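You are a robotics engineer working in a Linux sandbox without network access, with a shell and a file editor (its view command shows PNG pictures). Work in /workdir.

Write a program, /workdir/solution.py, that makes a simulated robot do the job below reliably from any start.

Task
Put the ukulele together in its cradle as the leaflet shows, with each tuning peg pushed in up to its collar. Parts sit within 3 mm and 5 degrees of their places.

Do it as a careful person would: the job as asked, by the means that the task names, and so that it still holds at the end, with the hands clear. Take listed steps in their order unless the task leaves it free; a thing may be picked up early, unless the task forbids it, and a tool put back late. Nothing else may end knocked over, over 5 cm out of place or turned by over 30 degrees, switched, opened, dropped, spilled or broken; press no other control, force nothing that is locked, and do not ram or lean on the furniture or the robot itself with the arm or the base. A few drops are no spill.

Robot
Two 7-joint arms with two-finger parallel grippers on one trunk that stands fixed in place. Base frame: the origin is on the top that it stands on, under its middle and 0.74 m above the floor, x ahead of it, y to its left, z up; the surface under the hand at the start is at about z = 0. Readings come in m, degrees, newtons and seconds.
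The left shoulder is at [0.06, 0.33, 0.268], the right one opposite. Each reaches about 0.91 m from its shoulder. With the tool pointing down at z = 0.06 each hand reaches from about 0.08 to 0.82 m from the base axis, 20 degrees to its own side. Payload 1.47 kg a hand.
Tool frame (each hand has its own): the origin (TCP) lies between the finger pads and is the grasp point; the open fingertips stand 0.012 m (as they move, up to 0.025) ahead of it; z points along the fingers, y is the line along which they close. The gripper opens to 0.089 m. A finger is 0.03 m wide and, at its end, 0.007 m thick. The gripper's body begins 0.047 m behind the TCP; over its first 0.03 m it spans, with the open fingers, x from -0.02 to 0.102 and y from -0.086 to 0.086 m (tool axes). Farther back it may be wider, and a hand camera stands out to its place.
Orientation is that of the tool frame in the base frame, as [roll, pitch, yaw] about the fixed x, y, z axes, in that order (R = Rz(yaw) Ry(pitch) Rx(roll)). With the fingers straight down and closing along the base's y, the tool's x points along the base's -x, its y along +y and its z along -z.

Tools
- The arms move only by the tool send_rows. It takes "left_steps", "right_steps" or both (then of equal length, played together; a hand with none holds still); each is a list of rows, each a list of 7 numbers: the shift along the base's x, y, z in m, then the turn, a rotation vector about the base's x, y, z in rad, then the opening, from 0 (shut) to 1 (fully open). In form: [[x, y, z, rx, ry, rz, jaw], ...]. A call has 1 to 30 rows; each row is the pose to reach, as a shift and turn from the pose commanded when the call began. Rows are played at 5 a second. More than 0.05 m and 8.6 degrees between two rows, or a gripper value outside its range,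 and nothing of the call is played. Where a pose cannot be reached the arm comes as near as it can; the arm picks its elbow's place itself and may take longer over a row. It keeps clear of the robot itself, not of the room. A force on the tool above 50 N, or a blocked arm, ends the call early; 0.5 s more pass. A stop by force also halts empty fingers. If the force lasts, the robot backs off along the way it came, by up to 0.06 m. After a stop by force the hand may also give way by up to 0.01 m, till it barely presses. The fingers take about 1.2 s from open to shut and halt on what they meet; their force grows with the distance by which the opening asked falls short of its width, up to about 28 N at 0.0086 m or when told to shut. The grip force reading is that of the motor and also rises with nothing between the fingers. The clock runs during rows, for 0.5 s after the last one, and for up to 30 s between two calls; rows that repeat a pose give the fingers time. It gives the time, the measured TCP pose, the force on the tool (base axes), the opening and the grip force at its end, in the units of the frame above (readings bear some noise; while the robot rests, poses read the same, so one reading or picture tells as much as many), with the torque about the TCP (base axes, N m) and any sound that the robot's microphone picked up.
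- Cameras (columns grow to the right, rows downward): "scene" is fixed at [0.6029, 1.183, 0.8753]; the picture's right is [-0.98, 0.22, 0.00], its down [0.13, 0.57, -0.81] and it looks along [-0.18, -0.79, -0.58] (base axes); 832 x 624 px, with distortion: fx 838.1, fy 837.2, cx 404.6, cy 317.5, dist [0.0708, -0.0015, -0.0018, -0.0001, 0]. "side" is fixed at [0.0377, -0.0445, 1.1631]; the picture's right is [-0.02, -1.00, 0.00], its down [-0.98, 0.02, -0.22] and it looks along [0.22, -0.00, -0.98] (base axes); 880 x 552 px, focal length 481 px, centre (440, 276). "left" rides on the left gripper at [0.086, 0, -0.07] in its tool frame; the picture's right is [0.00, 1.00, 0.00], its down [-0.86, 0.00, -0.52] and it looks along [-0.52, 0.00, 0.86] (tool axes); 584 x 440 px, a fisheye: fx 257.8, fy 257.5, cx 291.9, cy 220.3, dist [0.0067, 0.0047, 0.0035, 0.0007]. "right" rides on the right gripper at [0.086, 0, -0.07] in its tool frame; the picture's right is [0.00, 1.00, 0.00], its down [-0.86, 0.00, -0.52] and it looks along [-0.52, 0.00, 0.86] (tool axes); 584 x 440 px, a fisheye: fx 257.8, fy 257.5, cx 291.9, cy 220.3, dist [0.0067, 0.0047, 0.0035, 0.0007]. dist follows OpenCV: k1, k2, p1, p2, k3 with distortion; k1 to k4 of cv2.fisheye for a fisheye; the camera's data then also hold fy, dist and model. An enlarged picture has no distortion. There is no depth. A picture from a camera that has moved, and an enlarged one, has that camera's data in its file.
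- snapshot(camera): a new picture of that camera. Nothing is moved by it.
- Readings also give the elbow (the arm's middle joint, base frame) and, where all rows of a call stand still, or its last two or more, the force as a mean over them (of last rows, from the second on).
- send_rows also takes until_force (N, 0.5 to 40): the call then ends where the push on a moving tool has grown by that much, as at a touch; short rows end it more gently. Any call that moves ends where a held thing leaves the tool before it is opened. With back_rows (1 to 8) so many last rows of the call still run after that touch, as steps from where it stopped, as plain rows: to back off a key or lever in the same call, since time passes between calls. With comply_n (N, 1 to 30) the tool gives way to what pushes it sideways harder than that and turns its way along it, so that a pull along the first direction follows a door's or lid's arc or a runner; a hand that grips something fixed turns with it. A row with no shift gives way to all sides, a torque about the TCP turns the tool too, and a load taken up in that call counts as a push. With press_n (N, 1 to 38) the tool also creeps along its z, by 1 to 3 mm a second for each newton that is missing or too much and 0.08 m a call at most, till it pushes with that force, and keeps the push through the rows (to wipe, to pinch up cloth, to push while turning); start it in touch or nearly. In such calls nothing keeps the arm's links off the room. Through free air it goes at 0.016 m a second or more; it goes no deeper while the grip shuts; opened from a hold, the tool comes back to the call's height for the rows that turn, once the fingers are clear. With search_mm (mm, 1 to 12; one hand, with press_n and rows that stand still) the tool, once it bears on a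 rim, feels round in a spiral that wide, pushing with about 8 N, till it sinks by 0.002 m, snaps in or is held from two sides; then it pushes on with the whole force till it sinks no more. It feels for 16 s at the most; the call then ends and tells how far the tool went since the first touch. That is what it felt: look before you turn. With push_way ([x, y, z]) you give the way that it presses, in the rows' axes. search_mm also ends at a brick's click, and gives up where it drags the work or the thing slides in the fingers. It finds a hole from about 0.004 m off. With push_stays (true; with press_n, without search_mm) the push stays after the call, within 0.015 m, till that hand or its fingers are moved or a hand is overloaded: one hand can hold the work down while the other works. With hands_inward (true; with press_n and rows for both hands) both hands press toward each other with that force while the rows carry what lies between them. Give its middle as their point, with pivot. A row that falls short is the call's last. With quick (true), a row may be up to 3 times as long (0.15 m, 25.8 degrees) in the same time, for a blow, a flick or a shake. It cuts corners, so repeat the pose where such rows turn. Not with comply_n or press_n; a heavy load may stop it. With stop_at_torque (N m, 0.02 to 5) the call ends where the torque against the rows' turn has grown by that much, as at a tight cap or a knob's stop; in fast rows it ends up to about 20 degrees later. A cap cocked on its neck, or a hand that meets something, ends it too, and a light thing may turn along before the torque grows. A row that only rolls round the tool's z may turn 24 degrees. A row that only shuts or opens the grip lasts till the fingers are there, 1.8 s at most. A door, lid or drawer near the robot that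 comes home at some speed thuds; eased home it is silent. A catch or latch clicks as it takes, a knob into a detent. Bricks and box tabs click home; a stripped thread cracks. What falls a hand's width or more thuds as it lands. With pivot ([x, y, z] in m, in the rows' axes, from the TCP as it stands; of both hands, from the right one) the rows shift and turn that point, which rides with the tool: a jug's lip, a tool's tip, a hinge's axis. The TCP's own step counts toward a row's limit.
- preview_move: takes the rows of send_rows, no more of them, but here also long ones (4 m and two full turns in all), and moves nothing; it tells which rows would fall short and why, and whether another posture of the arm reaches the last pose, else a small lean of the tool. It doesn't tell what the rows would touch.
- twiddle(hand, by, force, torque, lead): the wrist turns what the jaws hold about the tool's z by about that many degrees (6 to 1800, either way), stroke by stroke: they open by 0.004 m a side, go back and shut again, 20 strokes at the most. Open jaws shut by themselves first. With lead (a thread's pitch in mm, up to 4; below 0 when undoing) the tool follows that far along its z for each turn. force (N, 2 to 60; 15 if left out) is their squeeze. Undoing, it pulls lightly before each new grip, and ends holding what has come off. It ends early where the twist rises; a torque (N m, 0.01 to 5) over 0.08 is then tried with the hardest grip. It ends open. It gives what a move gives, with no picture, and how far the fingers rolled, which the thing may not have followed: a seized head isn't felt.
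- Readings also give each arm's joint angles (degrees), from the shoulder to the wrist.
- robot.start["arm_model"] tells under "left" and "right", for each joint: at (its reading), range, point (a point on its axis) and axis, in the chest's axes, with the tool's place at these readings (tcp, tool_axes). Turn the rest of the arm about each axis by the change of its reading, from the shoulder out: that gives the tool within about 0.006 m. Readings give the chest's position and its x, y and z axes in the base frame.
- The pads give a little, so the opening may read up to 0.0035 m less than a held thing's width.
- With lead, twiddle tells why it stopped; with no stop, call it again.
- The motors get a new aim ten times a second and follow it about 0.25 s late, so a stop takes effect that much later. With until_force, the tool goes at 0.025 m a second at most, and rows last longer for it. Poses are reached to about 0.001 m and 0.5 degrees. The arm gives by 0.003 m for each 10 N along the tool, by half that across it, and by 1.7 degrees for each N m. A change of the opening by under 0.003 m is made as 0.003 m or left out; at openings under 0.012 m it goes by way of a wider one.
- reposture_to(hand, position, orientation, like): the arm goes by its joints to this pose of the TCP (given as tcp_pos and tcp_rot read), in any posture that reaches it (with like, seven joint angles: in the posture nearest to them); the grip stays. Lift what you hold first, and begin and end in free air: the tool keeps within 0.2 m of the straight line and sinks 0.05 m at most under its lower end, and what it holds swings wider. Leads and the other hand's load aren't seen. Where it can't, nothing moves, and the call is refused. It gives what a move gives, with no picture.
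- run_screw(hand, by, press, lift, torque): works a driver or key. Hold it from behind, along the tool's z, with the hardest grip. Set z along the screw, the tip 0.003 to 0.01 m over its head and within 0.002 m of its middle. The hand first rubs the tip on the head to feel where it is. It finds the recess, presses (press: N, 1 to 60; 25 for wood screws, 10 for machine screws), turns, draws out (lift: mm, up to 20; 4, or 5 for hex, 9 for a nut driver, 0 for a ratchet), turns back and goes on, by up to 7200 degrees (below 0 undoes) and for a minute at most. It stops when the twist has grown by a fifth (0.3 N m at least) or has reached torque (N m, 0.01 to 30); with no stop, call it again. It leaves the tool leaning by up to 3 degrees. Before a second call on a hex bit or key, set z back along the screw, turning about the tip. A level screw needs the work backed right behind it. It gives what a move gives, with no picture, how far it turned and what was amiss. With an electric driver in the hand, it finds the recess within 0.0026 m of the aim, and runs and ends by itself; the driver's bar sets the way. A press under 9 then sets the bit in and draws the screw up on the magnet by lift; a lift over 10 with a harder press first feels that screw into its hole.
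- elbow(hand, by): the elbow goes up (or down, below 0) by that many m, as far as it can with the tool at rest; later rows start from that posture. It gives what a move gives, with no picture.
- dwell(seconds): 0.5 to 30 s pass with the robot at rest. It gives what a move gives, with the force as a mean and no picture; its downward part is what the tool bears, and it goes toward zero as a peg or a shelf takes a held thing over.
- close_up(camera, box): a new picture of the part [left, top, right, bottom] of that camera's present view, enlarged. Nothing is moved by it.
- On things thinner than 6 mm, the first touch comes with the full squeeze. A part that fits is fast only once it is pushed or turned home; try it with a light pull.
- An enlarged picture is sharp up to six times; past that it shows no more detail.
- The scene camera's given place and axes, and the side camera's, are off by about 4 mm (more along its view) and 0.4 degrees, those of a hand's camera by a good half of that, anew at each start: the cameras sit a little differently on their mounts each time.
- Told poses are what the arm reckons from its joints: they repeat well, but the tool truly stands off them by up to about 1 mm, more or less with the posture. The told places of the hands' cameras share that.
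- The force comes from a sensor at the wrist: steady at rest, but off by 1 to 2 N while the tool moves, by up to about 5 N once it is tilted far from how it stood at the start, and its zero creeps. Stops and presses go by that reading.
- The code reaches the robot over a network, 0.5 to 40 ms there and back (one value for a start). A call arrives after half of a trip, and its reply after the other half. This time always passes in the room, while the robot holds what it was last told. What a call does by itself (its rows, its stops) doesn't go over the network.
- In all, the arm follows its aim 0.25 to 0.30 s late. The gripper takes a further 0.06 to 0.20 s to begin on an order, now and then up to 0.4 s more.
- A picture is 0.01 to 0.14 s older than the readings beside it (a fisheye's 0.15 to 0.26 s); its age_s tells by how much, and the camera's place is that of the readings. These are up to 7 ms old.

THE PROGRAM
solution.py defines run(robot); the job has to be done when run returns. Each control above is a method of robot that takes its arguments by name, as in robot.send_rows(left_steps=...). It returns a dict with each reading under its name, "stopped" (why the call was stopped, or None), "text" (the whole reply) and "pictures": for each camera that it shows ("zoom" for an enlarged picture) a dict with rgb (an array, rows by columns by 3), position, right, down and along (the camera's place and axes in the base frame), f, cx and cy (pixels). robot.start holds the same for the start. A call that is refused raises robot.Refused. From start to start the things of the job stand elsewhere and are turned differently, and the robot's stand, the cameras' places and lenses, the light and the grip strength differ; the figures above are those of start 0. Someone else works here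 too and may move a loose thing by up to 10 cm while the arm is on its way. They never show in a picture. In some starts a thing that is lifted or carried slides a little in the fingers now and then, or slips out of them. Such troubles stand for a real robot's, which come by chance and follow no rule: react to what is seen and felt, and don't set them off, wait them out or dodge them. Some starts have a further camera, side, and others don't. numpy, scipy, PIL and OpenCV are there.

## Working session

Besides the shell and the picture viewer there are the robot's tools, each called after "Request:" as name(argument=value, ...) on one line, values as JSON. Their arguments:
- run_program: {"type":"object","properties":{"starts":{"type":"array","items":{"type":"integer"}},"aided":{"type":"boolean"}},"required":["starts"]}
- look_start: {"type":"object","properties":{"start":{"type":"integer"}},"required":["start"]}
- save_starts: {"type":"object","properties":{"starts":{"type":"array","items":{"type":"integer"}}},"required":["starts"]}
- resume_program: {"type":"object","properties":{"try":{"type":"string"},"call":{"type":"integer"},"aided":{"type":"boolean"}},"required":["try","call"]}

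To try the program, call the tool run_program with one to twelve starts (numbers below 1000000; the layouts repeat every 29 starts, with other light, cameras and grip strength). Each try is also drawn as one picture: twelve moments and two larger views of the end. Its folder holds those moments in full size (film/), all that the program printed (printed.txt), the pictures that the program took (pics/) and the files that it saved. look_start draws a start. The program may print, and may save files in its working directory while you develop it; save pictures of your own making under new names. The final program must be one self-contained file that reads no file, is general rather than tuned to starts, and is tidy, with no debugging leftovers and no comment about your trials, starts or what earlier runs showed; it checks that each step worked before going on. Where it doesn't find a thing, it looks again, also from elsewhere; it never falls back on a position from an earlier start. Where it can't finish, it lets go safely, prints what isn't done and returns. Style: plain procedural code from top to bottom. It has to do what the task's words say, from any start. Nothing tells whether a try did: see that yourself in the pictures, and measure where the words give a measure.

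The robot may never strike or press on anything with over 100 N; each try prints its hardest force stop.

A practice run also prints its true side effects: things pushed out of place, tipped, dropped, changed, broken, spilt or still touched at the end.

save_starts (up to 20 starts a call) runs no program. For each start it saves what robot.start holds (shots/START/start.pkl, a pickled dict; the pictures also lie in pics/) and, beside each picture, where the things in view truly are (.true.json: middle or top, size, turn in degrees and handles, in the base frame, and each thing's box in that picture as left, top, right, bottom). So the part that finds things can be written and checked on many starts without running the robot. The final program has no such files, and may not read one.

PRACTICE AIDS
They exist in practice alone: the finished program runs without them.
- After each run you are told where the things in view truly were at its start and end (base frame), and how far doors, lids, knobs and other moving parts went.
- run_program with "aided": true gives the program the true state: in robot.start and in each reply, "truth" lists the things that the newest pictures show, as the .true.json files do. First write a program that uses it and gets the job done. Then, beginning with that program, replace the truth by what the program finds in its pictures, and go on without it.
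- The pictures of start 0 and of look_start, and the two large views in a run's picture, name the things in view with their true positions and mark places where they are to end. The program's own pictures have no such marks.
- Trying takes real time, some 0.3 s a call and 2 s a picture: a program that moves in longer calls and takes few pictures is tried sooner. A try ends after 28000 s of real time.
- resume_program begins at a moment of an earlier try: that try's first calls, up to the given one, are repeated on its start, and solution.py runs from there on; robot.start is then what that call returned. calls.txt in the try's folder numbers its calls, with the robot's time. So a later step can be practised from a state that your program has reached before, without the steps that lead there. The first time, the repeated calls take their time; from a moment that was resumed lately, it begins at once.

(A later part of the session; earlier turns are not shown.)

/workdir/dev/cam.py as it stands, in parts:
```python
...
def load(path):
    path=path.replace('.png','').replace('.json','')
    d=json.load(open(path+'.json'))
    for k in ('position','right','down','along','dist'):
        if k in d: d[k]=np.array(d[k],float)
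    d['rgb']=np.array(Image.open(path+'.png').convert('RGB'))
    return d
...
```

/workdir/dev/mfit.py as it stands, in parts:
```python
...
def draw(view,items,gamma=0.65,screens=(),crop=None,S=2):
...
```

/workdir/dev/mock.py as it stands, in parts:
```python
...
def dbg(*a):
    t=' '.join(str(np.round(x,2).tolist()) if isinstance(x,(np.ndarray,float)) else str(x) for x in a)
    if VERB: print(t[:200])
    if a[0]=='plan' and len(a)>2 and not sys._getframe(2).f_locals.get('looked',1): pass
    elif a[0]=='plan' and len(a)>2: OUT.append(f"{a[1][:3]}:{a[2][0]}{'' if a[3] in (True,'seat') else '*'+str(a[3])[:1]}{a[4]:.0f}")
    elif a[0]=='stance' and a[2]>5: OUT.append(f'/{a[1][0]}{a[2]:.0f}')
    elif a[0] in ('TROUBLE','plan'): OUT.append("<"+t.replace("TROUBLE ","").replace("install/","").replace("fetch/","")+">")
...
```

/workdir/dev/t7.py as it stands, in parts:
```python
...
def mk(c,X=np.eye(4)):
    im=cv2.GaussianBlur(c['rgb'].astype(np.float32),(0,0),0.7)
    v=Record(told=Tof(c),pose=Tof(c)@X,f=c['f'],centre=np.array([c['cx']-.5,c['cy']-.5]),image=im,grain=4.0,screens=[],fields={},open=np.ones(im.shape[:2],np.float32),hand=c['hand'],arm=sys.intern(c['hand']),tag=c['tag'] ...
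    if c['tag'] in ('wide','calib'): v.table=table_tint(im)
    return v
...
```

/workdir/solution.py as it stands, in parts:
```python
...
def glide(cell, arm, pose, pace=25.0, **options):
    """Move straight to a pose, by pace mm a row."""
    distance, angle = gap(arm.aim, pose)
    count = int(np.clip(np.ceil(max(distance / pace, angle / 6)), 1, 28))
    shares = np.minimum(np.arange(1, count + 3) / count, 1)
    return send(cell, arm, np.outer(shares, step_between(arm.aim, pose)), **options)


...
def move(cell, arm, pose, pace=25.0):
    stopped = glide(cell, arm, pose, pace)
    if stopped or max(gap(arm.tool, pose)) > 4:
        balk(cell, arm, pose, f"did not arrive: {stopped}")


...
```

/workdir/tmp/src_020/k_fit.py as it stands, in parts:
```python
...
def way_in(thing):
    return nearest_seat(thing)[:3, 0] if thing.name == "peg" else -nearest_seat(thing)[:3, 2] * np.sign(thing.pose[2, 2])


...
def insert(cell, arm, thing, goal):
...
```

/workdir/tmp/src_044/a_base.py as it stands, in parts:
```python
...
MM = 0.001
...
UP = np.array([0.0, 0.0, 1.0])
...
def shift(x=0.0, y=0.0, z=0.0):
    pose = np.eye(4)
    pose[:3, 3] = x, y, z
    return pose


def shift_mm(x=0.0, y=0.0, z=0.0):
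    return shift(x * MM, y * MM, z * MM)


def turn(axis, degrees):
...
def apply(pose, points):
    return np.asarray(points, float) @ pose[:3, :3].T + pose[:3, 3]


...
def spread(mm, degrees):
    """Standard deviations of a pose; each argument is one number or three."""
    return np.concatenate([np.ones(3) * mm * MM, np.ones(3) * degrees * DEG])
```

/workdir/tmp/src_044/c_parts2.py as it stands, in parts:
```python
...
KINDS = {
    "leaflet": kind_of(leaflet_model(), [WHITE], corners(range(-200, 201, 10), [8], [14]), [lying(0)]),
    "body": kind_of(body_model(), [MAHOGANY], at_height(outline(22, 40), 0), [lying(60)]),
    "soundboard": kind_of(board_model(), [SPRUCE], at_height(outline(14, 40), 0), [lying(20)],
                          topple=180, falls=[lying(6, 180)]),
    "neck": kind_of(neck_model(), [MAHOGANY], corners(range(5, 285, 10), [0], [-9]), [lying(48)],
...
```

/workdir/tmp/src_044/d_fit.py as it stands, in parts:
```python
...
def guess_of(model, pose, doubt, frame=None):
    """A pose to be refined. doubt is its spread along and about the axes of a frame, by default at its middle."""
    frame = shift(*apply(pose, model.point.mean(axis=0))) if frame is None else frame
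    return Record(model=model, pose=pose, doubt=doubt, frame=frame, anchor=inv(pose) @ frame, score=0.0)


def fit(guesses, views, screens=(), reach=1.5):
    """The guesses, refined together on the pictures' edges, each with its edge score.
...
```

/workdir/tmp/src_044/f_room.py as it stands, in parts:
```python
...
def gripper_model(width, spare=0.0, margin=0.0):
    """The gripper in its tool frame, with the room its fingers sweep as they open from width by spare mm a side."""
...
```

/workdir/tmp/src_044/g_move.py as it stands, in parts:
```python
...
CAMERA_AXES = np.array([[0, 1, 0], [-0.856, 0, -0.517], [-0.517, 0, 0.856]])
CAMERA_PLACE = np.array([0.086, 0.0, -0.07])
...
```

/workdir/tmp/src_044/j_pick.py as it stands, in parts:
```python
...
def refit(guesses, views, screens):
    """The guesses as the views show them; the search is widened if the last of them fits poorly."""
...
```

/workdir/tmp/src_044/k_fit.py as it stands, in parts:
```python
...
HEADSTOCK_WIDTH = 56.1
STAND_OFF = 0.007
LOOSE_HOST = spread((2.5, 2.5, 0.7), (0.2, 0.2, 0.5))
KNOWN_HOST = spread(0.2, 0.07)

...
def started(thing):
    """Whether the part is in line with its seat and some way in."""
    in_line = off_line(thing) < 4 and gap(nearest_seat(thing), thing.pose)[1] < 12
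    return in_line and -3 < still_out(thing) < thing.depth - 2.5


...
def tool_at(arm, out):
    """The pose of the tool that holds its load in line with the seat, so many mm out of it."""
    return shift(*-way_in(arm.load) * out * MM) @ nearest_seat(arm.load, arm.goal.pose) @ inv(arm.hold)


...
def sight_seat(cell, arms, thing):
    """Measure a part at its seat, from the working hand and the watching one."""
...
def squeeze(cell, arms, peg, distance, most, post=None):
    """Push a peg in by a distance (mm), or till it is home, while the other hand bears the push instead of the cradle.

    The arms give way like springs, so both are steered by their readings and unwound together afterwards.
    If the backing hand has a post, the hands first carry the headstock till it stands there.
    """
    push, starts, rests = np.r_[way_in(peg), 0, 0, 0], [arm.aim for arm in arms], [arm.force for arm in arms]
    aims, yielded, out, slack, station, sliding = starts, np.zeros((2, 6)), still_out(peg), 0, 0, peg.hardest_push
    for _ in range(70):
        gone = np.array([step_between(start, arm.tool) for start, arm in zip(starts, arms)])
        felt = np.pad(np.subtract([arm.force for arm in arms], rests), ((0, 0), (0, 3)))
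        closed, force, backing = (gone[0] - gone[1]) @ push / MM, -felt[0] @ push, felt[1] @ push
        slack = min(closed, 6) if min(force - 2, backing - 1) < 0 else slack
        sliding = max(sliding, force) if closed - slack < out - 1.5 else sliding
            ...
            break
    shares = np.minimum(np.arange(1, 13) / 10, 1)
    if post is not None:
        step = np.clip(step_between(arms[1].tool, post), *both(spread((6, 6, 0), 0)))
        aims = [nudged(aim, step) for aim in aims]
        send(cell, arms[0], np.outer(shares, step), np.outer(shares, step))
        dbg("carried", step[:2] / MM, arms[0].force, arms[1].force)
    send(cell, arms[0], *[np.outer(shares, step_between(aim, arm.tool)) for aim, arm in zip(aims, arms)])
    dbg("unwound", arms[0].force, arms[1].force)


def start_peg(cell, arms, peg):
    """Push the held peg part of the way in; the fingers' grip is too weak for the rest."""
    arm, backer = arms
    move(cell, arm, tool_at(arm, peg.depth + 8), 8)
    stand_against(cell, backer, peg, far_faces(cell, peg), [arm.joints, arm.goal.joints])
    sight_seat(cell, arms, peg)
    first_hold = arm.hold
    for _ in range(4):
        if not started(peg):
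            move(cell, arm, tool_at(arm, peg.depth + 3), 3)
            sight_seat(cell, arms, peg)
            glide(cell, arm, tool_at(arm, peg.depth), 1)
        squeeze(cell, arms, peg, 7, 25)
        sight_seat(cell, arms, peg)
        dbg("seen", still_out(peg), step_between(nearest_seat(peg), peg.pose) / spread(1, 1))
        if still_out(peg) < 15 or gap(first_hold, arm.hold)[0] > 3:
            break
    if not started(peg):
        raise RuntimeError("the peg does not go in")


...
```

```bash
cd /workdir; cat > tmp/pz.py <<'E'
import glob,os,json,re,sys,numpy as np
for d in sorted(glob.glob('runs/044_start*')):
    calls=[l.split() for l in open(d+'/calls.txt')]
    F=sorted(glob.glob(d+'/pics/*_zoom.json'),key=lambda f:int(os.path.basename(f).split('_')[0]))
    I=[i for i,c in enumerate(calls) if c[3]=='close_up']
    M=dict(zip(I[::-1],F[::-1]))
    out=[]
    i=0
    while i<len(calls)-12:
        if calls[i][3]=='close_up' and calls[i+1][3]=='close_up' and all(c[3]=='send_rows' for c in calls[i+2:i+11]) and float(calls[i+9][1])-float(calls[i+3][1])<6.3 and i in M:
            n=0
            while i+2+n<len(calls) and calls[i+2+n][3]=='send_rows': n+=1
            j=json.load(open(M[i]))
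            out.append(f"{os.path.basename(M[i]).split('_')[0]}:n{n} {np.round(np.array(j['position'])*1e3,1).tolist()} al {j['along']}")
        i+=1
    print(d); print('\n'.join(out))
E
python3 tmp/pz.py; sed -n 1,40p dev/t7.py; grep -n "def neck_model" -A42 src/c_parts*.py; grep -n "hardest_push" src/*.py
```

```text
runs/044_start400
651:n13 [155.3, -155.3, 140.2] al [0.5076, -0.008, -0.8616]
667:n10 [169.7, -155.9, 139.6] al [0.5113, -0.0009, -0.8594]
801:n18 [175.5, -196.2, 163.0] al [0.2897, -0.0279, -0.9568]
821:n15 [190.1, -195.0, 162.5] al [0.2844, -0.0405, -0.9579]
962:n12 [463.4, -160.3, 157.8] al [-0.2853, 0.0345, -0.9578]
976:n10 [450.9, -159.0, 158.0] al [-0.2912, 0.0273, -0.9562]
1229:n13 [484.6, -202.0, 139.7] al [-0.5258, 0.0018, -0.8506]
1244:n12 [472.5, -201.9, 139.7] al [-0.5264, 0.0025, -0.8503]
runs/044_start401
438:n22 [309.6, 170.6, 155.2] al [0.0712, -0.5179, -0.8524]
1055:n19 [178.4, -202.0, 162.6] al [0.2856, -0.0342, -0.9578]
1076:n15 [194.8, -204.4, 161.6] al [0.2918, -0.0303, -0.956]
1195:n19 [177.8, -249.3, 158.7] al [0.298, -0.0203, -0.9543]
1216:n17 [194.6, -249.9, 157.6] al [0.2992, -0.013, -0.9541]
1339:n15 [464.7, -203.2, 156.8] al [-0.2893, -0.012, -0.9571]
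1356:n14 [448.7, -203.6, 157.1] al [-0.2804, -0.011, -0.9598]
1501:n12 [490.8, -247.0, 140.4] al [-0.5258, -0.0124, -0.8505]
1515:n9 [476.5, -248.4, 140.1] al [-0.5255, -0.0095, -0.8508]
runs/044_start402
467:n12 [183.3, 75.3, 158.2] al [0.5174, 0.0705, -0.8528]
757:n12 [294.3, -206.2, 120.2] al [-0.7076, -0.0034, -0.7066]
775:n17 [303.2, -204.3, 120.8] al [-0.714, -0.0286, -0.6996]
794:n14 [312.8, -204.9, 120.1] al [-0.7092, -0.0189, -0.7048]
966:n13 [301.1, -248.9, 121.4] al [-0.7028, -0.0525, -0.7094]
981:n9 [312.0, -247.7, 122.0] al [-0.7024, -0.0597, -0.7093]
1152:n14 [436.0, -208.6, 140.4] al [-0.5184, 0.0251, -0.8548]
1169:n11 [422.7, -209.2, 142.0] al [-0.5097, 0.0248, -0.86]
1299:n17 [442.0, -251.9, 141.7] al [-0.5206, 0.0021, -0.8537]
1318:n14 [428.7, -251.7, 140.3] al [-0.5241, 0.0024, -0.8516]
runs/044_start403
495:n27 [407.5, 16.5, 108.6] al [-0.695, 0.5306, -0.4853]
790:n24 [328.7, -211.1, 143.5] al [-0.4945, 0.012, -0.8691]
871:n23 [331.2, -207.9, 144.3] al [-0.4876, -0.0125, -0.873]
989:n22 [320.1, -208.2, 140.8] al [-0.48, -0.0169, -0.8771]
runs/044_start404
384:n32 [299.0, 52.4, 157.6] al [0.1289, 0.5042, -0.8539]
738:n13 [139.4, -158.3, 112.1] al [0.7262, 0.0088, -0.6875]
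754:n12 [151.9, -159.8, 111.7] al [0.7226, 0.0147, -0.6911]
901:n10 [159.0, -206.2, 140.8] al [0.5146, 0.013, -0.8573]
1014:n16 [487.3, -155.8, 137.5] al [-0.5288, -0.0061, -0.8488]
1033:n15 [474.0, -156.8, 137.8] al [-0.5278, -0.0033, -0.8493]
1169:n13 [483.1, -207.7, 141.1] al [-0.5092, 0.0239, -0.8603]
1184:n11 [469.8, -207.3, 141.3] al [-0.5082, 0.0267, -0.8608]
runs/044_start405
442:n24 [374.1, 205.3, 158.5] al [-0.3195, -0.4158, -0.8515]
710:n12 [136.7, -157.4, 109.2] al [0.7385, -0.0001, -0.6743]
725:n9 [152.6, -157.4, 108.9] al [0.7384, -0.0012, -0.6744]
832:n16 [326.2, -201.2, 140.5] al [-0.5016, -0.0047, -0.8651]
851:n15 [338.4, -200.0, 139.7] al [-0.5023, -0.0107, -0.8646]
976:n10 [492.0, -151.1, 140.0] al [-0.5175, -0.0112, -0.8557]
988:n9 [479.6, -151.3, 139.5] al [-0.518, -0.0137, -0.8553]
1113:n12 [488.6, -197.7, 140.5] al [-0.5161, -0.0154, -0.8563]
1127:n9 [473.4, -198.3, 139.9] al [-0.5197, -0.0107, -0.8543]
from live import *
STARTS=(29,30,35,37,38,39,41,43,45,47,49,54)
NAMES={'spruce brace':'brace','ukulele neck':'neck','spruce soundboard':'soundboard','rosette ring':'rosette','ukulele bridge':'bridge','fretboard':'fretboard','white saddle':'saddle','black string guide':'string guide','tuning peg':'peg','ukulele body':'body','leaflet':'leaflet'}
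def Tof(c):
    T=np.eye(4);R=np.stack([c['right'],c['down'],c['along']],1);T[:3,:3]=Rotation.from_matrix(R).as_matrix();T[:3,3]=c['position'];return T
def mk(c,X=np.eye(4)):
    im=cv2.GaussianBlur(c['rgb'].astype(np.float32),(0,0),0.7)
    v=Record(told=Tof(c),pose=Tof(c)@X,f=c['f'],centre=np.array([c['cx']-.5,c['cy']-.5]),image=im,grain=4.0,screens=[],fields={},open=np.ones(im.shape[:2],np.float32),hand=c['hand'],arm=sys.intern(c['hand']),tag=c['tag'],i=c['i'])
    if c['tag'] in ('wide','calib'): v.table=table_tint(im)
    return v
def data(s):
    L,P=pics(7,s);tr=L[0][2]['truth'];T={}
    for t in tr: T.setdefault(NAMES[t['name']],[]).append(t)
    b=T['body'][0]['centre'];T['rack']=[dict(centre=[b[0]+.035,b[1]-.54,.011],tilt=0)]
    return [mk(c) for c in P],T
if __name__=='__main__':
  import time
  for s in STARTS[int(sys.argv[1])::2]:
    V,T=data(s);W=[v for v in V if v.tag=='wide'];out=[];t0=time.time()
    for n,k in KINDS.items():
        C=sorted([c for v in W for lie in k.lies for c in sightings(k,lie,v)],key=lambda c:-c[0])
        d=np.array([[norm(apply(p,k.middle)[:2]-t['centre'][:2]) for t in T[n]] for m,p in C]);M=np.array([m for m,p in C]);lim=.008+k.size*.08
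        good=min(M[d[:,j]<lim].max(initial=0) for j in range(d.shape[1]));bad=M[d.min(1)>lim]
        out.append(f"{n[:5]} {good:.2f}/{bad.max(initial=0):.2f}"+(f"#{(bad>good).sum()}" if (bad>good).any() else ''))
    print(s,int(time.time()-t0),' '.join(out),flush=True)
src/c_parts.py:65:def neck_model():
src/c_parts.py-66-    pieces = [solid(corners([0], both(7.76), (-39.3, -3.4)) + corners([-16], both(13.1), (-39.3, -3.4))),
src/c_parts.py-67-              solid(corners([0], both(22), (-9.4, 0)) + corners([172.3], both(18), (-9.4, 0)), False),
src/c_parts.py-68-              solid(corners([179.1], both(17.8), (-16.2, 0)) + corners([191.4], both(28.05), (-24.5, -6.3)), False),
src/c_parts.py-69-              line([(0, -22, 0), (172.3, -18, 0), (172.3, 18, 0), (0, 22, 0)]),
src/c_parts.py-70-              line([(191.4, -28.05, -6.3), (179.1, -17.8, 0), (179.1, 17.8, 0), (191.4, 28.05, -6.3)], closed=False),
src/c_parts.py-71-              block((191.4, 289), both(28.05), (-24.5, -6.3)), pin(20.64, 0, 5.8), pin(128.35, 0, 5.8),
src/c_parts.py-72-              solid(corners((0, 179), both(17.5), [-9]) + corners((0, 179), both(9), [-22]), False),
src/c_parts.py-73-              block((0.2, 22), both(14), (-43, -9), False)]
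src/c_parts.py-74-    for side in both(1):
src/c_parts.py-75-        slot = (200, 277), (8.1 * side, 17.9 * side)
src/c_parts.py-76-        pieces += [line(rectangle(*slot, -6.3)), line(rectangle(*slot, -24.5), -UP)]
src/c_parts.py-77-        pieces += [line(circle(3.9, (x, 28.05 * side, -14.5), axis=1), (0, side, 0)) for x in (216.4, 261.2)]
src/c_parts.py-78-    return model_of(pieces, 1.5)
src/c_parts.py-79-
src/c_parts.py-80-
src/c_parts.py-81-def fretboard_model():
src/c_parts.py-82-    pieces = [solid(corners([-101.2], both(22.76), (-5.4, 0)) + corners([101], both(17.94), (-5.4, 0)))]
src/c_parts.py-83-    pieces += [*hole(3.5, -50.67, 5.4), *hole(3.5, 57.64, 5.4)]
src/c_parts.py-84-    for fret, side in itertools.product(range(1, 15), both(1)):
src/c_parts.py-85-        x = 101.06 - 345.26 * (1 - 2 ** (-fret / 12)) + 0.84 * side
src/c_parts.py-86-        pieces.append(line(corners([x], both(18.7 - 0.022 * x), [0.6]), closed=False, light=side))
src/c_parts.py-87-    return model_of(pieces, 2)
src/c_parts.py-88-
src/c_parts.py-89-
src/c_parts.py-90-def ring_model():
src/c_parts.py-91-    pieces = [turned([(28.8, -4), (28.8, 0)], sides=72), turned([(20.5, -12), (22.5, -10), (22.5, -4)], drawn=False),
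src/c_parts.py-92-              line(circle(18.2, (0, 0, -12), sides=72), -UP)]
src/c_parts.py-93-    inlay = (18.2, 0), (21.0, -1), (22.45, 1), (25.0, -1), (26.45, 1)
src/c_parts.py-94-    return model_of(pieces + [line(circle(radius, (0, 0, 0), sides=72), light=light) for radius, light in inlay], 2)
src/c_parts.py-95-
src/c_parts.py-96-
src/c_parts.py-97-def bridge_model():
src/c_parts.py-98-    pieces = [block(both(35.9), both(11.8), (-9, 0)), line(rectangle(both(20), both(2.3), 0), light=-1)]
src/c_parts.py-99-    return model_of([*pieces, *hole(3.5, -28, 9), *hole(3.5, 28, 9)])
src/c_parts.py-100-
src/c_parts.py-101-
src/c_parts.py-102-def bar_model(length, width):
src/c_parts.py-103-    """A bar with a lead-in round its foot."""
src/c_parts.py-104-    foot = corners(both(length / 2 - 1.1), both(width / 2 - 1.1), [-16])
src/c_parts.py-105-    return model_of([solid(corners(both(length / 2), both(width / 2), (-14.1, 0)) + foot)])
src/c_parts.py-106-
src/c_parts.py-107-
src/k_fit.py:305:    aims, yielded, out, slack, station, sliding = starts, np.zeros((2, 6)), still_out(peg), 0, 0, peg.hardest_push
src/k_fit.py:312:        peg.hardest_push = max(peg.hardest_push, force)
src/m_run.py:34:                             drop=drop, joints=np.array(joints) * MM, fitted=False, workers=arms, hardest_push=0,
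```

```bash
cd /workdir; sed -n '/^def fit(/,/^def edge_field/p' src/d_fit.py; grep -n "def best_fit" -A14 src/*.py | cut -d- -f3-; grep -n "def refit" -A10 src/*.py| cut -d- -f3-; grep -n "peg" src/c_parts2.py src/m_run.py | head -20; sed -n 18,40p src/m_run.py; grep -h "\] neck " runs/04[02]_*/dbg.txt | sed 's/.*\[\(.*\)\]$/\1/' | awk '{print int($3*2+100.5)/2-50}' | sort -n | uniq -c | tr '\n' ';'; echo; grep -n "def draw" -A14 dev/live.py dev/*.py | head -40
```

```text
def fit(guesses, views, screens=(), reach=1.5):
    """The guesses, refined together on the pictures' edges, each with its edge score.

    The views of a second arm may be a little off as a whole; that error is fitted too.
    """
    error = guess_of(None, np.eye(4), spread(1, 0.15), guesses[-1].frame)
    guesses = [altered(guess) for guess in guesses]
    unknowns, pairs = [*guesses, error], list(itertools.product(guesses, views))
    centres = [each.frame[:3, 3] for each in unknowns]
    belief = block_diag(*[np.kron(np.eye(2), each.frame[:3, :3].T) / each.doubt[:, None] for each in unknowns])

    def corrected(view):
        return view if view.arm is views[0].arm else altered(view, pose=error.pose @ view.pose)

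    def hiding(guess):
        return [*screens, *[(other.model, other.pose) for other in guesses if other is not guess]]

    for radius in np.geomspace(reach, 0.35, 2 + int(np.log2(reach / 0.35) * 1.5)) * MM:
        shown = [visible_edges(guess.model, guess.pose, corrected(view), hiding(guess)) for guess, view in pairs]
        for _ in range(3):
            back = np.concatenate([step_between(each.pose @ each.anchor, each.frame) for each in unknowns])
            system = [(belief, belief @ back)]
            for (guess, view), index in zip(pairs, shown):
                if len(index):
                    rows, sides = edge_equations(guess.model, guess.pose, corrected(view), index, radius, *centres)
                    moved = [1.0 * (each is guess) for each in guesses] + [-1.0 * (view.arm is not views[0].arm)]
                    system.append((rows * np.repeat(moved, 6), sides))
            rows, sides = (np.concatenate(column) for column in zip(*system))
            for each, step in zip(unknowns, np.linalg.lstsq(rows, sides, rcond=None)[0].reshape(-1, 6)):
                each.pose = nudged(each.pose @ each.anchor, step) @ inv(each.anchor)
    for guess in guesses:
        guess.score = edge_score(guess.model, guess.pose, map(corrected, views), hiding(guess))
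    return guesses


def edge_field(colours):
src/j_pick.py:20:def best_fit(guesses, views, screens):
    return max((fit([guess], views, screens, 2.5)[0] for guess in guesses), key=lambda each: each.score)


def guess_in_hand(arm):
    """The load may have slid between the fingers, or turned about the line of their pinch."""
    pinch = arm.tool @ shift_mm(z=fingertip(arm.opening) - 4)
    return guess_of(arm.load.kind.model, arm.load.pose, spread((3, 0.7, 2), (1.5, 6, 1)), pinch)


def lying_flat(kind, pose):
    """The nearest pose in which a thing lies flat on the table."""
    upmost = pose[:3, np.argmax(np.abs(pose[2, :3]))]
    spin = unit(np.cross(upmost * np.sign(upmost[2]), UP)) * np.arccos(min(1, abs(upmost[2])))
    level = nudged(pose @ shift(*kind.middle), np.r_[0, 0, 0, spin]) @ shift(*-kind.middle)
src/j_pick.py:7:def refit(guesses, views, screens):
    """The guesses as the views show them; the search is widened if the last of them fits poorly."""
    fits = [fit(guesses, views, screens, 2.5)]
    for width in 1, 3:
        rough = [rough_fit(each, views, screens, 20) for each in guesses[:-1]]
        rough.append(rough_fit(altered(guesses[-1], doubt=width * guesses[-1].doubt), views, screens, 20))
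        fits.append(fit(rough, views, screens, 2.5))
        best = max(fits, key=lambda fitted: sum(each.score for each in fitted))
        if best[-1].score > SURE:
            break
    return best
src/c_parts2.py:54:    "peg": kind_of(peg_model(), [WHITE], corners((-23, -18, -14), (-5, 0, 5), [0]), [lying(17), lying(7)],
src/m_run.py:14:] + [("peg", "neck", shift_mm(x, 28.05 * side, -14.5) @ turn("z", -90 * side), 26.5, 0, [(24, 0, 0)])
src/m_run.py:44:    """Put back what is held (but leave a peg that sticks in its hole), and raise both arms."""
src/m_run.py:114:        if part.name == "peg":
src/m_run.py:115:            start_peg(cell, part.workers, part)
src/m_run.py:122:        part.fitted = is_home(part) and part.name != "peg"
src/m_run.py:170:    on_body, (guide, fretboard), pegs = cell.parts[3:6], cell.parts[6:8], cell.parts[8:]
src/m_run.py:175:    complete(cell, cell.parts, [pegs, [guide], [fretboard], on_body])
def new_cell(robot):
    """Everything that the program knows about the robot and the table."""
    arms = []
    for name in HANDS:
        model = robot.start["arm_model"][name]
        sign = np.sign(model["axis"][0][2])
        resting = np.array([-35 if name == "left" else 0, -22, 0, 90, 0, 112, 0.0])
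        arms.append(Record(name=name, signs=np.array([sign, 1] * 3 + [sign]), limits=model["range"] + JOINT_MARGINS,
                           shoulder=np.add(model["point"][0], robot.start["chest position"]), resting=resting,
                           parked=resting, aim=np.eye(4), mount=np.eye(4), jaw=FULL_OPENING, load=None, table=None,
                           way_back=np.zeros(3)))
    things = [Record(name=name, kind=KINDS[name], pose=None, strayed=True, host=None, home=None, fitted=True)
              for name in ("leaflet", "body", "rack", "holder")]
    for name, host, seat, depth, drop, joints in STEPS:
        host = next(thing for thing in things if thing.name == host)
        things.append(Record(name=name, kind=KINDS[name], pose=None, strayed=True, host=host, seat=seat, depth=depth,
                             drop=drop, joints=np.array(joints) * MM, fitted=False, workers=arms, hardest_push=0,
                             taken_from=[], eluded=0))
    cell = Record(robot=robot, arms=arms, things=things, parts=[thing for thing in things if thing.host],
                  stand=stand_model(arms), views=[], balked=[], misses=[], chance=np.random.default_rng(0),
                  first_out=None, near=np.array([-0.1, -0.55]), far=np.array([0.7, 0.7]))
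    take_readings(cell, robot.start)
    return cell
      3 -2.5;      7 -2;     11 -1.5;     60 -1;    174 -0.5;    179 0;     67 0.5;      1 1;      3 1.5;      2 2;
dev/live.py:8:def draw(view,items,gamma=0.65,screens=(),crop=None,S=1):
dev/live.py-9-    im=(255*(np.clip(view.image,0,255)/255.)**gamma).astype(np.uint8);im=cv2.resize(im,None,fx=S,fy=S,interpolation=cv2.INTER_CUBIC)
dev/live.py-10-    allp=[]
dev/live.py-11-    for model,pose in items:
dev/live.py-12-        idx=visible_edges(model,pose,view,[s for s in screens if s[0] is not model])
dev/live.py-13-        if not len(idx): continue
dev/live.py-14-        P,_,off,cl,px=find_edges(model,pose,view,idx,0.5*MM)
dev/live.py-15-        ok=cl*np.exp(-(off/np.maximum(0.4*MM,1.1*px))**2)>0.5
dev/live.py-16-        for (u,v),o in zip((pixels(view,P)+.5)*S-.5,ok):
dev/live.py-17-            cv2.circle(im,(int(round(u)),int(round(v))),1,(0,255,0) if o else (255,0,255),-1);allp.append((u,v))
dev/live.py-18-    if crop and allp:
dev/live.py-19-        a=np.array(allp);c=(a.max(0)+a.min(0))/2;r=int((a.max(0)-a.min(0)).max()/2+crop)
dev/live.py-20-        im=cv2.getRectSubPix(im,(2*r,2*r),(float(c[0]),float(c[1])))
dev/live.py-21-    return im
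dev/live.py-22-cv2.setNumThreads(1)
--
dev/live.py:8:def draw(view,items,gamma=0.65,screens=(),crop=None,S=1):
dev/live.py-9-    im=(255*(np.clip(view.image,0,255)/255.)**gamma).astype(np.uint8);im=cv2.resize(im,None,fx=S,fy=S,interpolation=cv2.INTER_CUBIC)
dev/live.py-10-    allp=[]
dev/live.py-11-    for model,pose in items:
dev/live.py-12-        idx=visible_edges(model,pose,view,[s for s in screens if s[0] is not model])
dev/live.py-13-        if not len(idx): continue
dev/live.py-14-        P,_,off,cl,px=find_edges(model,pose,view,idx,0.5*MM)
dev/live.py-15-        ok=cl*np.exp(-(off/np.maximum(0.4*MM,1.1*px))**2)>0.5
dev/live.py-16-        for (u,v),o in zip((pixels(view,P)+.5)*S-.5,ok):
dev/live.py-17-            cv2.circle(im,(int(round(u)),int(round(v))),1,(0,255,0) if o else (255,0,255),-1);allp.append((u,v))
dev/live.py-18-    if crop and allp:
dev/live.py-19-        a=np.array(allp);c=(a.max(0)+a.min(0))/2;r=int((a.max(0)-a.min(0)).max()/2+crop)
dev/live.py-20-        im=cv2.getRectSubPix(im,(2*r,2*r),(float(c[0]),float(c[1])))
dev/live.py-21-    return im
dev/live.py-22-cv2.setNumThreads(1)
--
dev/mfit.py:17:def draw(view,items,gamma=0.65,screens=(),crop=None,S=2):
dev/mfit.py-18-    im=(255*(np.clip(view['rgb'] if 'rgb' in view else view['image'],0,255)/255.)**gamma).astype(np.uint8);im=cv2.resize(im,None,fx=S,fy=S,interpolation=cv2.INTER_CUBIC)
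dev/mfit.py-19-    allp=[]
dev/mfit.py-20-    for model,pose in items:
dev/mfit.py-21-        idx=visible_edges(model,pose,view,screens)
dev/mfit.py-22-        if not len(idx): continue
dev/mfit.py-23-        P,_,off,cl,px=find_edges(model,pose,view,idx,0.5*MM)
dev/mfit.py-24-        ok=cl*np.exp(-(off/np.maximum(0.4*MM,1.1*px))**2)>0.5
```

```bash
cd /workdir/dev; grep -n "\] neck " ../runs/04[02]_*/dbg.txt | awk '{z=$(NF-3); if (z>1.2||z<-1.9) print}' | cut -c1-150; sed -n 1,16p ../src/m_run.py; cat > ../tmp/f403.py <<'E'
import sys; sys.path.insert(0,'/workdir/dev')
from t7 import *
d='/workdir/runs/044_start403/pics/'
def V(k,hand):
    c=load(d+f'{k}_zoom.png'); c.update(hand=hand,tag='z',i=k); v=mk(c); return v
neck=KINDS['neck'].model; peg=KINDS['peg'].model
ims=[]
for a,b in ((787,788),(790,791),(868,869),(871,872)):
    va,vb=V(a,'right'),V(b,'left')
    cam=np.eye(4); cam[:3,:3]=CAMERA_AXES.T; cam[:3,3]=CAMERA_PLACE
    ta,tb=va.pose@inv(cam),vb.pose@inv(cam)
    for v in (va,vb): v.screens=[(gripper_model(21,0,2),ta),(gripper_model(0,0,2),tb)]
    print(a,'tool',(ta[:3,3]*1e3).round(1),(tb[:3,3]*1e3).round(1))
    # peg in hand
    p0=ta@inv(shift_mm(-19.5,0,21)@turn('y',180))
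    for views,lab in (([va],'one'),([va,vb],'two')):
        g=refit([guess_of(peg,p0,spread(2,3))],views,[])[0]
        tip=apply(g.pose,np.array([0.0265,0,0]))*1e3
        print(' ',lab,'peg',round(g.score,2),'tip',tip.round(1),'axis',g.pose[:3,0].round(3))
        seat=shift_mm(216.4,-28.05,-14.5)
        res=[]
        for dz in (44,46,48,50,52):
          for dx in (2,5,8,11):
            H=shift_mm(tip[0]+dx,tip[1],dz)@turn('z',-90)
            n=fit([guess_of(neck,H@inv(seat),spread((2.5,2.5,0.7),(0.2,0.2,0.5)),shift(*H[:3,3]))],views,[(peg,g.pose)],2.5)[0]
            for _ in range(2): n=fit([guess_of(neck,n.pose,spread((2.5,2.5,0.7),(0.2,0.2,0.5)),shift(*(n.pose@seat)[:3,3]))],views,[(peg,g.pose)],2.5)[0]
            res.append((round(n.score,2),tuple(((n.pose@seat)[:3,3]*1e3).round(1)),dz,n.pose))
        res.sort(key=lambda r:-r[0])
        for r in res[:4]+res[8:10]: print('    ',r[0],[float(x) for x in r[1]],r[2])
        if lab=='two' and a in (790,871): ims+= [draw(v,[(neck,res[0][3]),(peg,g.pose)],screens=[(neck,res[0][3])]) for v in views]
cv2.imwrite('/workdir/tmp/m403_c.png',np.hstack(ims)[:,:,::-1])
E
time python3 ../tmp/f403.py
```

```text
../runs/040_start310/dbg.txt:438:[1131] neck 0.75 [1.58 -0.55 -2.56 0.12 -0.45 1.2]
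../runs/040_start310/dbg.txt:441:[1144] neck 0.69 [-0.55 0.01 -2.59 0.04 -0.3 1.3]
../runs/040_start310/dbg.txt:443:[1147] neck 0.68 [-0.12 -0.11 -2.15 0.03 0.09 1.34]
../runs/040_start315/dbg.txt:427:[1066] neck 0.77 [3.24 -0.99 -1.91 0.05 -0.08 0.42]
../runs/040_start315/dbg.txt:430:[1078] neck 0.8 [0.73 -0.43 -2.01 -0.01 0.29 0.48]
../runs/040_start315/dbg.txt:432:[1081] neck 0.74 [0.14 -0.63 -2.07 -0.02 0.41 0.43]
../runs/040_start315/dbg.txt:522:[1274] neck 0.81 [-4.23 0.42 -2.04 -0.01 0.47 -0.16]
../runs/040_start324/dbg.txt:593:[1821] neck 0.8 [-0.49 2.02 -2.18 0.07 0.36 0.47]
../runs/042_start344/dbg.txt:232:[692] neck 0.84 [5.34 -1.4 1.34 -0.26 0.09 1.51]
../runs/042_start344/dbg.txt:235:[695] neck 0.84 [0.08 -1.33 1.89 -0.3 0.15 0.12]
../runs/042_start344/dbg.txt:252:[712] neck 0.69 [4.46 -0.88 1.83 -0.35 -0.02 0.68]
../runs/042_start344/dbg.txt:266:[724] neck 0.88 [3.22 -0.09 1.62 -0.69 0.49 0.84]
../runs/042_start344/dbg.txt:416:[1038] neck 0.7 [-0.21 0.15 -2.51 -0.09 0.21 1.1]
../runs/042_start368/dbg.txt:406:[1091] neck 0.84 [0.69 -0.61 1.28 -0.24 0.03 0.12]
# ---------------------------------------------------------------- the job

# The steps of the leaflet: the part, what it goes into, its pose there, how deep it goes in,
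# how far above its seat it is let go, and the points of it that are joined (mm).
STEPS = [
    ("brace", "body", shift_mm(-19.7, 0, 0) @ turn("z", 90), 13, 0, corners(both(60), [0], [-8])),
    ("neck", "body", shift_mm(120.15, 0, 3.35), 36, 0, [(-8, 0, -39)]),
    ("soundboard", "body", shift_mm(0, 0, 3.3), 6.7, 0, corners((-80, 80), both(55), [0])),
    ("rosette", "soundboard", shift_mm(45.16, 0, 4) @ turn("z", 7.5), 8, 6, corners(both(16), both(16), [-8])),
    ("bridge", "soundboard", shift_mm(-51.65, 0, 9) @ turn("z", 90), 8.4, 0, corners(both(28), [0], [-9])),
    ("saddle", "bridge", shift_mm(0, 0, 10), 6, 0, corners(both(18), [0], [-8])),
    ("string guide", "neck", shift_mm(175.7, 0, 10) @ turn("z", 90), 6, 0, corners(both(16), [0], [-8])),
    ("fretboard", "neck", shift_mm(71, 0, 5.4), 5.8, 0, corners((-50.7, 57.6), [0], [-5.4])),
] + [("peg", "neck", shift_mm(x, 28.05 * side, -14.5) @ turn("z", -90 * side), 26.5, 0, [(24, 0, 0)])
     for side in both(1) for x in (216.4, 261.2)]

787 tool [ 239.9 -209.9   71.2] [ 373.9 -177.3   57.1]
  one peg 0.38 tip [ 194.7 -209.7   50.2] axis [-0.999 -0.032  0.008]
     0.2 [194.5, -208.5, 52.0] 52
     0.19 [195.4, -210.2, 45.1] 46
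     0.19 [201.5, -209.9, 48.2] 48
     0.18 [198.3, -209.3, 46.4] 46
     0.17 [204.8, -210.0, 46.5] 46
     0.17 [199.6, -209.8, 47.7] 48
  two peg 0.42 tip [ 195.1 -210.9   51.7] axis [-0.999 -0.034  0.037]
     0.24 [197.8, -211.7, 50.6] 50
     0.24 [197.7, -211.6, 51.2] 52
     0.23 [204.9, -209.6, 52.6] 52
     0.22 [203.3, -210.1, 52.2] 52
     0.2 [196.8, -210.5, 44.1] 44
     0.2 [200.7, -210.1, 44.7] 44
790 tool [ 244.6 -210.3   71.3] [ 373.9 -177.3   57.1]
  one peg 0.4 tip [ 200.6 -210.1   48.2] axis [-0.998 -0.037 -0.047]
     0.2 [203.9, -210.6, 52.1] 52
     0.19 [212.8, -208.1, 45.9] 46
     0.19 [202.6, -210.5, 50.3] 50
     0.18 [205.0, -209.2, 44.2] 44
     0.18 [212.0, -208.2, 50.2] 50
     0.18 [211.8, -207.9, 52.1] 52
  two peg 0.43 tip [ 199.4 -208.3   48. ] axis [-1.     0.001 -0.023]
     0.24 [206.5, -208.0, 42.4] 44
     0.23 [211.0, -207.4, 42.9] 44
     0.23 [211.6, -207.8, 49.5] 50
     0.23 [204.2, -208.4, 52.5] 52
     0.21 [202.9, -208.3, 45.7] 46
     0.21 [207.6, -208.2, 47.8] 48
868 tool [ 245.  -211.2   70.1] [ 374.5 -177.4   56.9]
  one peg 0.41 tip [ 199.7 -211.9   48.5] axis [-0.999 -0.044 -0.005]
     0.2 [202.9, -211.8, 50.1] 50
     0.2 [201.2, -211.8, 52.7] 52
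     0.19 [204.6, -211.7, 51.8] 52
     0.18 [202.3, -211.8, 45.7] 46
     0.17 [203.7, -211.3, 44.2] 44
     0.17 [208.4, -212.0, 45.8] 46
  two peg 0.45 tip [ 199.6 -210.7   47.6] axis [-1.    -0.019 -0.021]
     0.25 [205.3, -211.3, 52.7] 52
     0.23 [202.3, -211.8, 45.6] 46
     0.23 [204.0, -211.7, 46.0] 46
     0.23 [205.8, -211.5, 47.6] 48
     0.21 [209.0, -209.7, 46.5] 46
     0.21 [204.4, -211.6, 47.7] 48
871 tool [ 247.6 -209.6   71.4] [ 374.6 -177.4   57. ]
  one peg 0.39 tip [ 203.  -210.3   48.3] axis [-0.998 -0.043 -0.041]
     0.19 [205.5, -209.5, 52.1] 52
     0.18 [214.2, -209.6, 44.2] 44
     0.18 [210.4, -210.1, 50.7] 50
     0.18 [212.0, -208.4, 52.3] 52
     0.16 [211.8, -210.1, 45.9] 46
     0.16 [214.7, -210.2, 45.6] 46
  two peg 0.43 tip [ 202.5 -208.5   48.1] axis [-0.999 -0.006 -0.034]
     0.24 [215.3, -208.3, 45.6] 46
     0.24 [213.3, -207.8, 48.1] 48
     0.24 [214.9, -208.2, 50.1] 50
     0.24 [206.6, -208.0, 52.7] 52
     0.21 [213.0, -207.8, 43.3] 44
     0.21 [204.5, -208.2, 46.0] 46
real	0m31.143s
user	0m30.932s
sys	0m0.136s
```

```bash
cd /workdir/dev; sed -i "s/shift_mm(-19.5,0,21)@turn('y',180)/shift_mm(-19.5,0,21)@turn('x',180)/; s/((787,788),(790,791),(868,869),(871,872))/((790,791),(871,872))/" ../tmp/f403.py; time python3 ../tmp/f403.py
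```

```text
790 tool [ 244.6 -210.3   71.3] [ 373.9 -177.3   57.1]
  one peg 0.78 tip [ 289.3 -208.    49.2] axis [1.    0.008 0.005]
     0.86 [292.4, -207.6, 48.4] 44
     0.86 [292.4, -207.6, 48.4] 44
     0.86 [292.4, -207.6, 48.5] 46
     0.86 [292.4, -207.6, 48.5] 46
     0.86 [292.4, -207.6, 48.5] 52
     0.86 [292.4, -207.6, 48.5] 52
  two peg 0.66 tip [ 289.8 -208.1   50.4] axis [1.    0.005 0.02 ]
     0.84 [292.4, -207.6, 48.3] 44
     0.84 [292.4, -207.6, 48.3] 44
     0.84 [292.4, -207.6, 48.3] 48
     0.84 [292.4, -207.6, 48.3] 50
     0.83 [292.4, -207.6, 48.4] 46
     0.83 [292.4, -207.6, 48.4] 48
871 tool [ 247.6 -209.6   71.4] [ 374.6 -177.4   57. ]
  one peg 0.77 tip [ 292.2 -207.5   50.4] axis [1.    0.016 0.024]
     0.84 [294.5, -207.7, 48.4] 46
     0.83 [294.5, -207.6, 48.4] 44
     0.83 [294.5, -207.6, 48.3] 44
     0.83 [294.5, -207.6, 48.4] 46
     0.83 [294.5, -207.7, 48.4] 52
     0.83 [294.5, -207.7, 48.4] 52
  two peg 0.69 tip [ 292.8 -207.5   51.9] axis [0.999 0.013 0.04 ]
     0.83 [294.5, -207.6, 48.3] 44
     0.83 [294.5, -207.6, 48.2] 46
     0.83 [294.5, -207.6, 48.2] 48
     0.83 [294.5, -207.7, 48.2] 50
     0.54 [304.5, -207.7, 48.5] 52
     0.48 [299.4, -208.3, 50.1] 52
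real	0m19.210s
user	0m19.091s
sys	0m0.095s
```

View /workdir/tmp/m403_c.png

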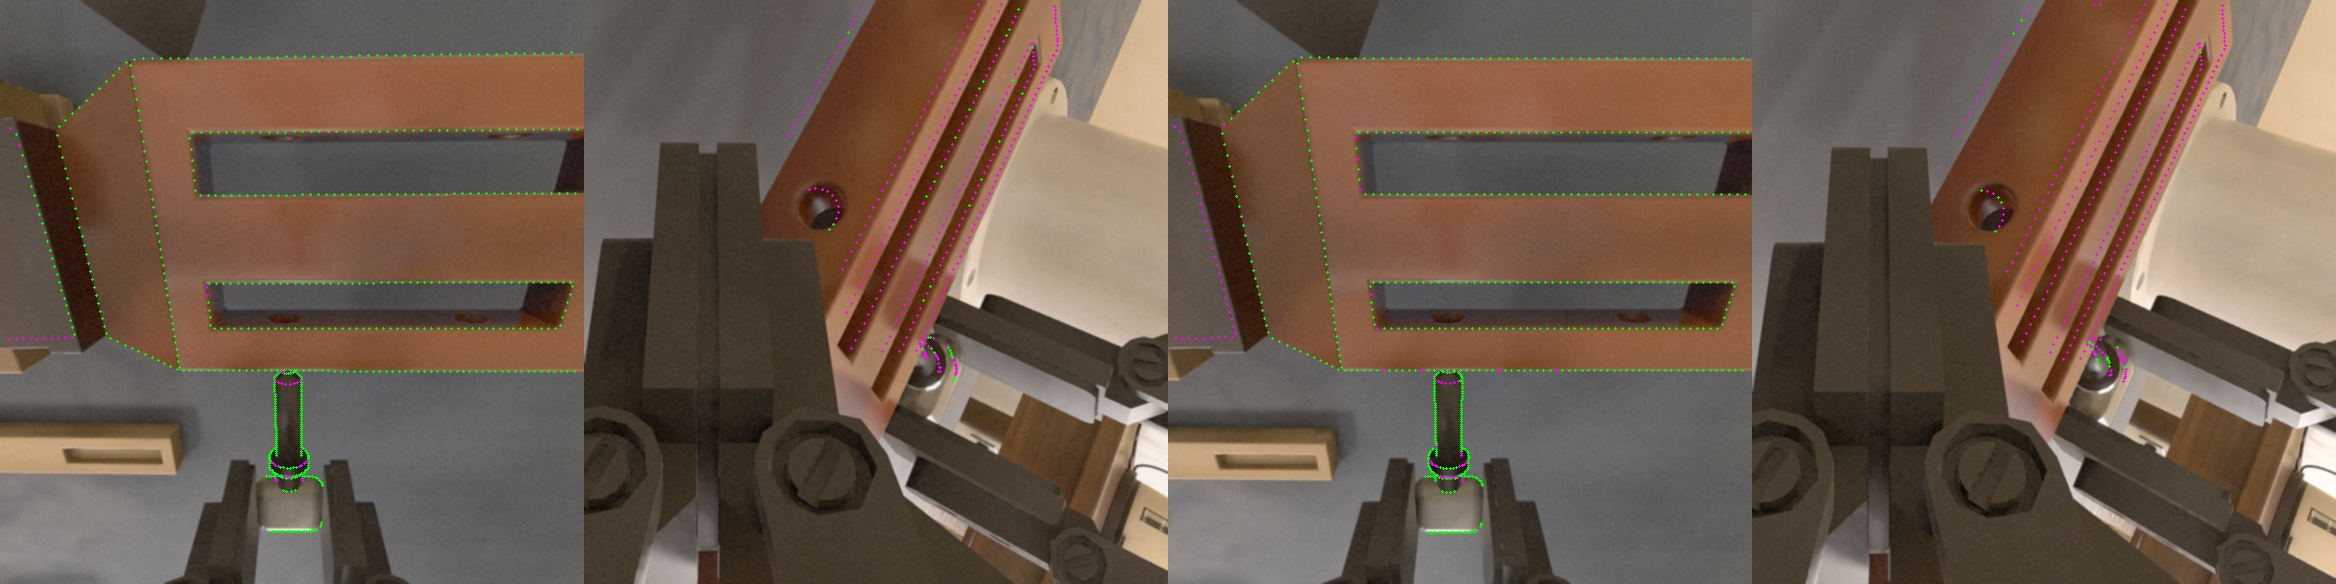

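```bash
cd /workdir; python3 - <<'E'
import re
p='src/k_fit.py'; s=open(p).read()
def sub(a,b):
    global s
    assert s.count(a)==1,(a,s.count(a)); s=s.replace(a,b)
sub('''STAND_OFF = 0.007
''','''STAND_OFF = 0.007
PROBES = 1.6 * MM * np.array([(0, 0), (0, -1), (1, 0), (-1, 0), (0, 1)])
''')
sub('''    If the backing hand has a post, the hands first carry the headstock till it stands there.
''','''    If the backing hand has a post, the hands first carry the headstock till it stands there. Gives the last push (N).
''')
sub('''    dbg("unwound", arms[0].force, arms[1].force)
''','''    dbg("unwound", arms[0].force, arms[1].force)
    return force
''')
sub('''    """Push the held peg part of the way in; the fingers' grip is too weak for the rest."""
''','''    """Push the held peg part of the way in; the fingers' grip is too weak for the rest.

    A peg that meets the rim of its hole would buckle in the fingers if forced: it is tried a little to each side first.
    """
''')
sub('''    for _ in range(4):
        if not started(peg):
            move(cell, arm, tool_at(arm, peg.depth + 3), 3)
            sight_seat(cell, arms, peg)
            glide(cell, arm, tool_at(arm, peg.depth), 1)
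        squeeze(cell, arms, peg, 7, 25)
        sight_seat(cell, arms, peg)
''','''    for _ in range(6):
        rounds, probe = divmod(peg.blocked, len(PROBES))
        if not started(peg):
            move(cell, arm, tool_at(arm, peg.depth + 3), 3)
            sight_seat(cell, arms, peg)
            aside = PROBES[probe] @ np.array([np.cross(UP, way_in(peg)), UP])
            glide(cell, arm, shift(*aside) @ tool_at(arm, peg.depth), 1)
        most = min(16 + 3 * rounds, 25)
        force = squeeze(cell, arms, peg, 7, most)
        sight_seat(cell, arms, peg)
        peg.blocked += int(force > most and not started(peg))
''')
open(p,'w').write(s)
p='src/m_run.py'; s=open(p).read()
sub("taken_from=[], eluded=0))","blocked=0, taken_from=[], eluded=0))")
open(p,'w').write(s)
E
grep -n "def way_in" -A4 src/*.py; grep -n "def glide" -A14 src/*.py | cut -d- -f3-; grep -n "^UP\|^MM" src/a_base.py; grep -n "\.blocked\|PROBES" src/*.py; dev/build.sh final; awk 'length>120' solution.py | wc -l; diff tmp/final_044.py solution.py; cd dev; (time timeout 100 python3 mock.py 0 26) 2>&1 | tail -8
```

```text
src/i_plan.py:225:def way_in(thing):
src/i_plan.py-226-    return (thing.host.pose @ thing.seat)[:3, 0] if thing.name == "peg" else -UP
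src/i_plan.py-227-
src/i_plan.py-228-
src/i_plan.py-229-def seating_of(cell, thing):
src/g_move.py:40:def glide(cell, arm, pose, pace=25.0, **options):
    """Move straight to a pose, by pace mm a row."""
    distance, angle = gap(arm.aim, pose)
    count = int(np.clip(np.ceil(max(distance / pace, angle / 6)), 1, 28))
    shares = np.minimum(np.arange(1, count + 3) / count, 1)
    return send(cell, arm, np.outer(shares, step_between(arm.aim, pose)), **options)


def balk(cell, arm, pose, message):
    """Give up the present attempt; later plans keep away from this pose, and from that of a waiting loaded hand."""
    waiting = [(each, each.tool) for each in cell.arms if each.load and each is not arm]
    cell.balked += [(each, shift(z=-0.04) @ tool, (100, 35)) for each, tool in [(arm, pose), *waiting]]
    raise RuntimeError(f"the {arm.name} arm {message}")


24:MM = 0.001
26:UP = np.array([0.0, 0.0, 1.0])
src/k_fit.py:7:PROBES = 1.6 * MM * np.array([(0, 0), (0, -1), (1, 0), (-1, 0), (0, 1)])
src/k_fit.py:348:        rounds, probe = divmod(peg.blocked, len(PROBES))
src/k_fit.py:352:            aside = PROBES[probe] @ np.array([np.cross(UP, way_in(peg)), UP])
src/k_fit.py:357:        peg.blocked += int(force > most and not started(peg))
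2517 solution.py
0
1963a1964
> PROBES = 1.6 * MM * np.array([(0, 0), (0, -1), (1, 0), (-1, 0), (0, 1)])
2249c2250
<     If the backing hand has a post, the hands first carry the headstock till it stands there.
---
>     If the backing hand has a post, the hands first carry the headstock till it stands there. Gives the last push (N).
2276a2278
>     return force
2280c2282,2285
<     """Push the held peg part of the way in; the fingers' grip is too weak for the rest."""
---
>     """Push the held peg part of the way in; the fingers' grip is too weak for the rest.
> 
>     A peg that meets the rim of its hole would buckle in the fingers if forced: it is tried a little to each side first.
>     """
2286c2291,2292
<     for _ in range(4):
---
>     for _ in range(6):
>         rounds, probe = divmod(peg.blocked, len(PROBES))
2290,2291c2296,2299
<             glide(cell, arm, tool_at(arm, peg.depth), 1)
<         squeeze(cell, arms, peg, 7, 25)
---
>             aside = PROBES[probe] @ np.array([np.cross(UP, way_in(peg)), UP])
>             glide(cell, arm, shift(*aside) @ tool_at(arm, peg.depth), 1)
>         most = min(16 + 3 * rounds, 25)
>         force = squeeze(cell, arms, peg, 7, most)
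2292a2301
>         peg.blocked += int(force > most and not started(peg))
2352c2361
<                              taken_from=[], eluded=0))
---
>                              blocked=0, taken_from=[], eluded=0))
                       ^^^^^^^^^^^^
TypeError: '>' not supported between instances of 'NoneType' and 'int'

26 56s 410 bra:r6 sad:r*d5 nec:l2 sou:l3 ros:l6 bri:l3 sad:r3 str:l3 fre:l2 peg:r8 /l6

real	0m57.978s
user	0m57.421s
sys	0m0.402s
```

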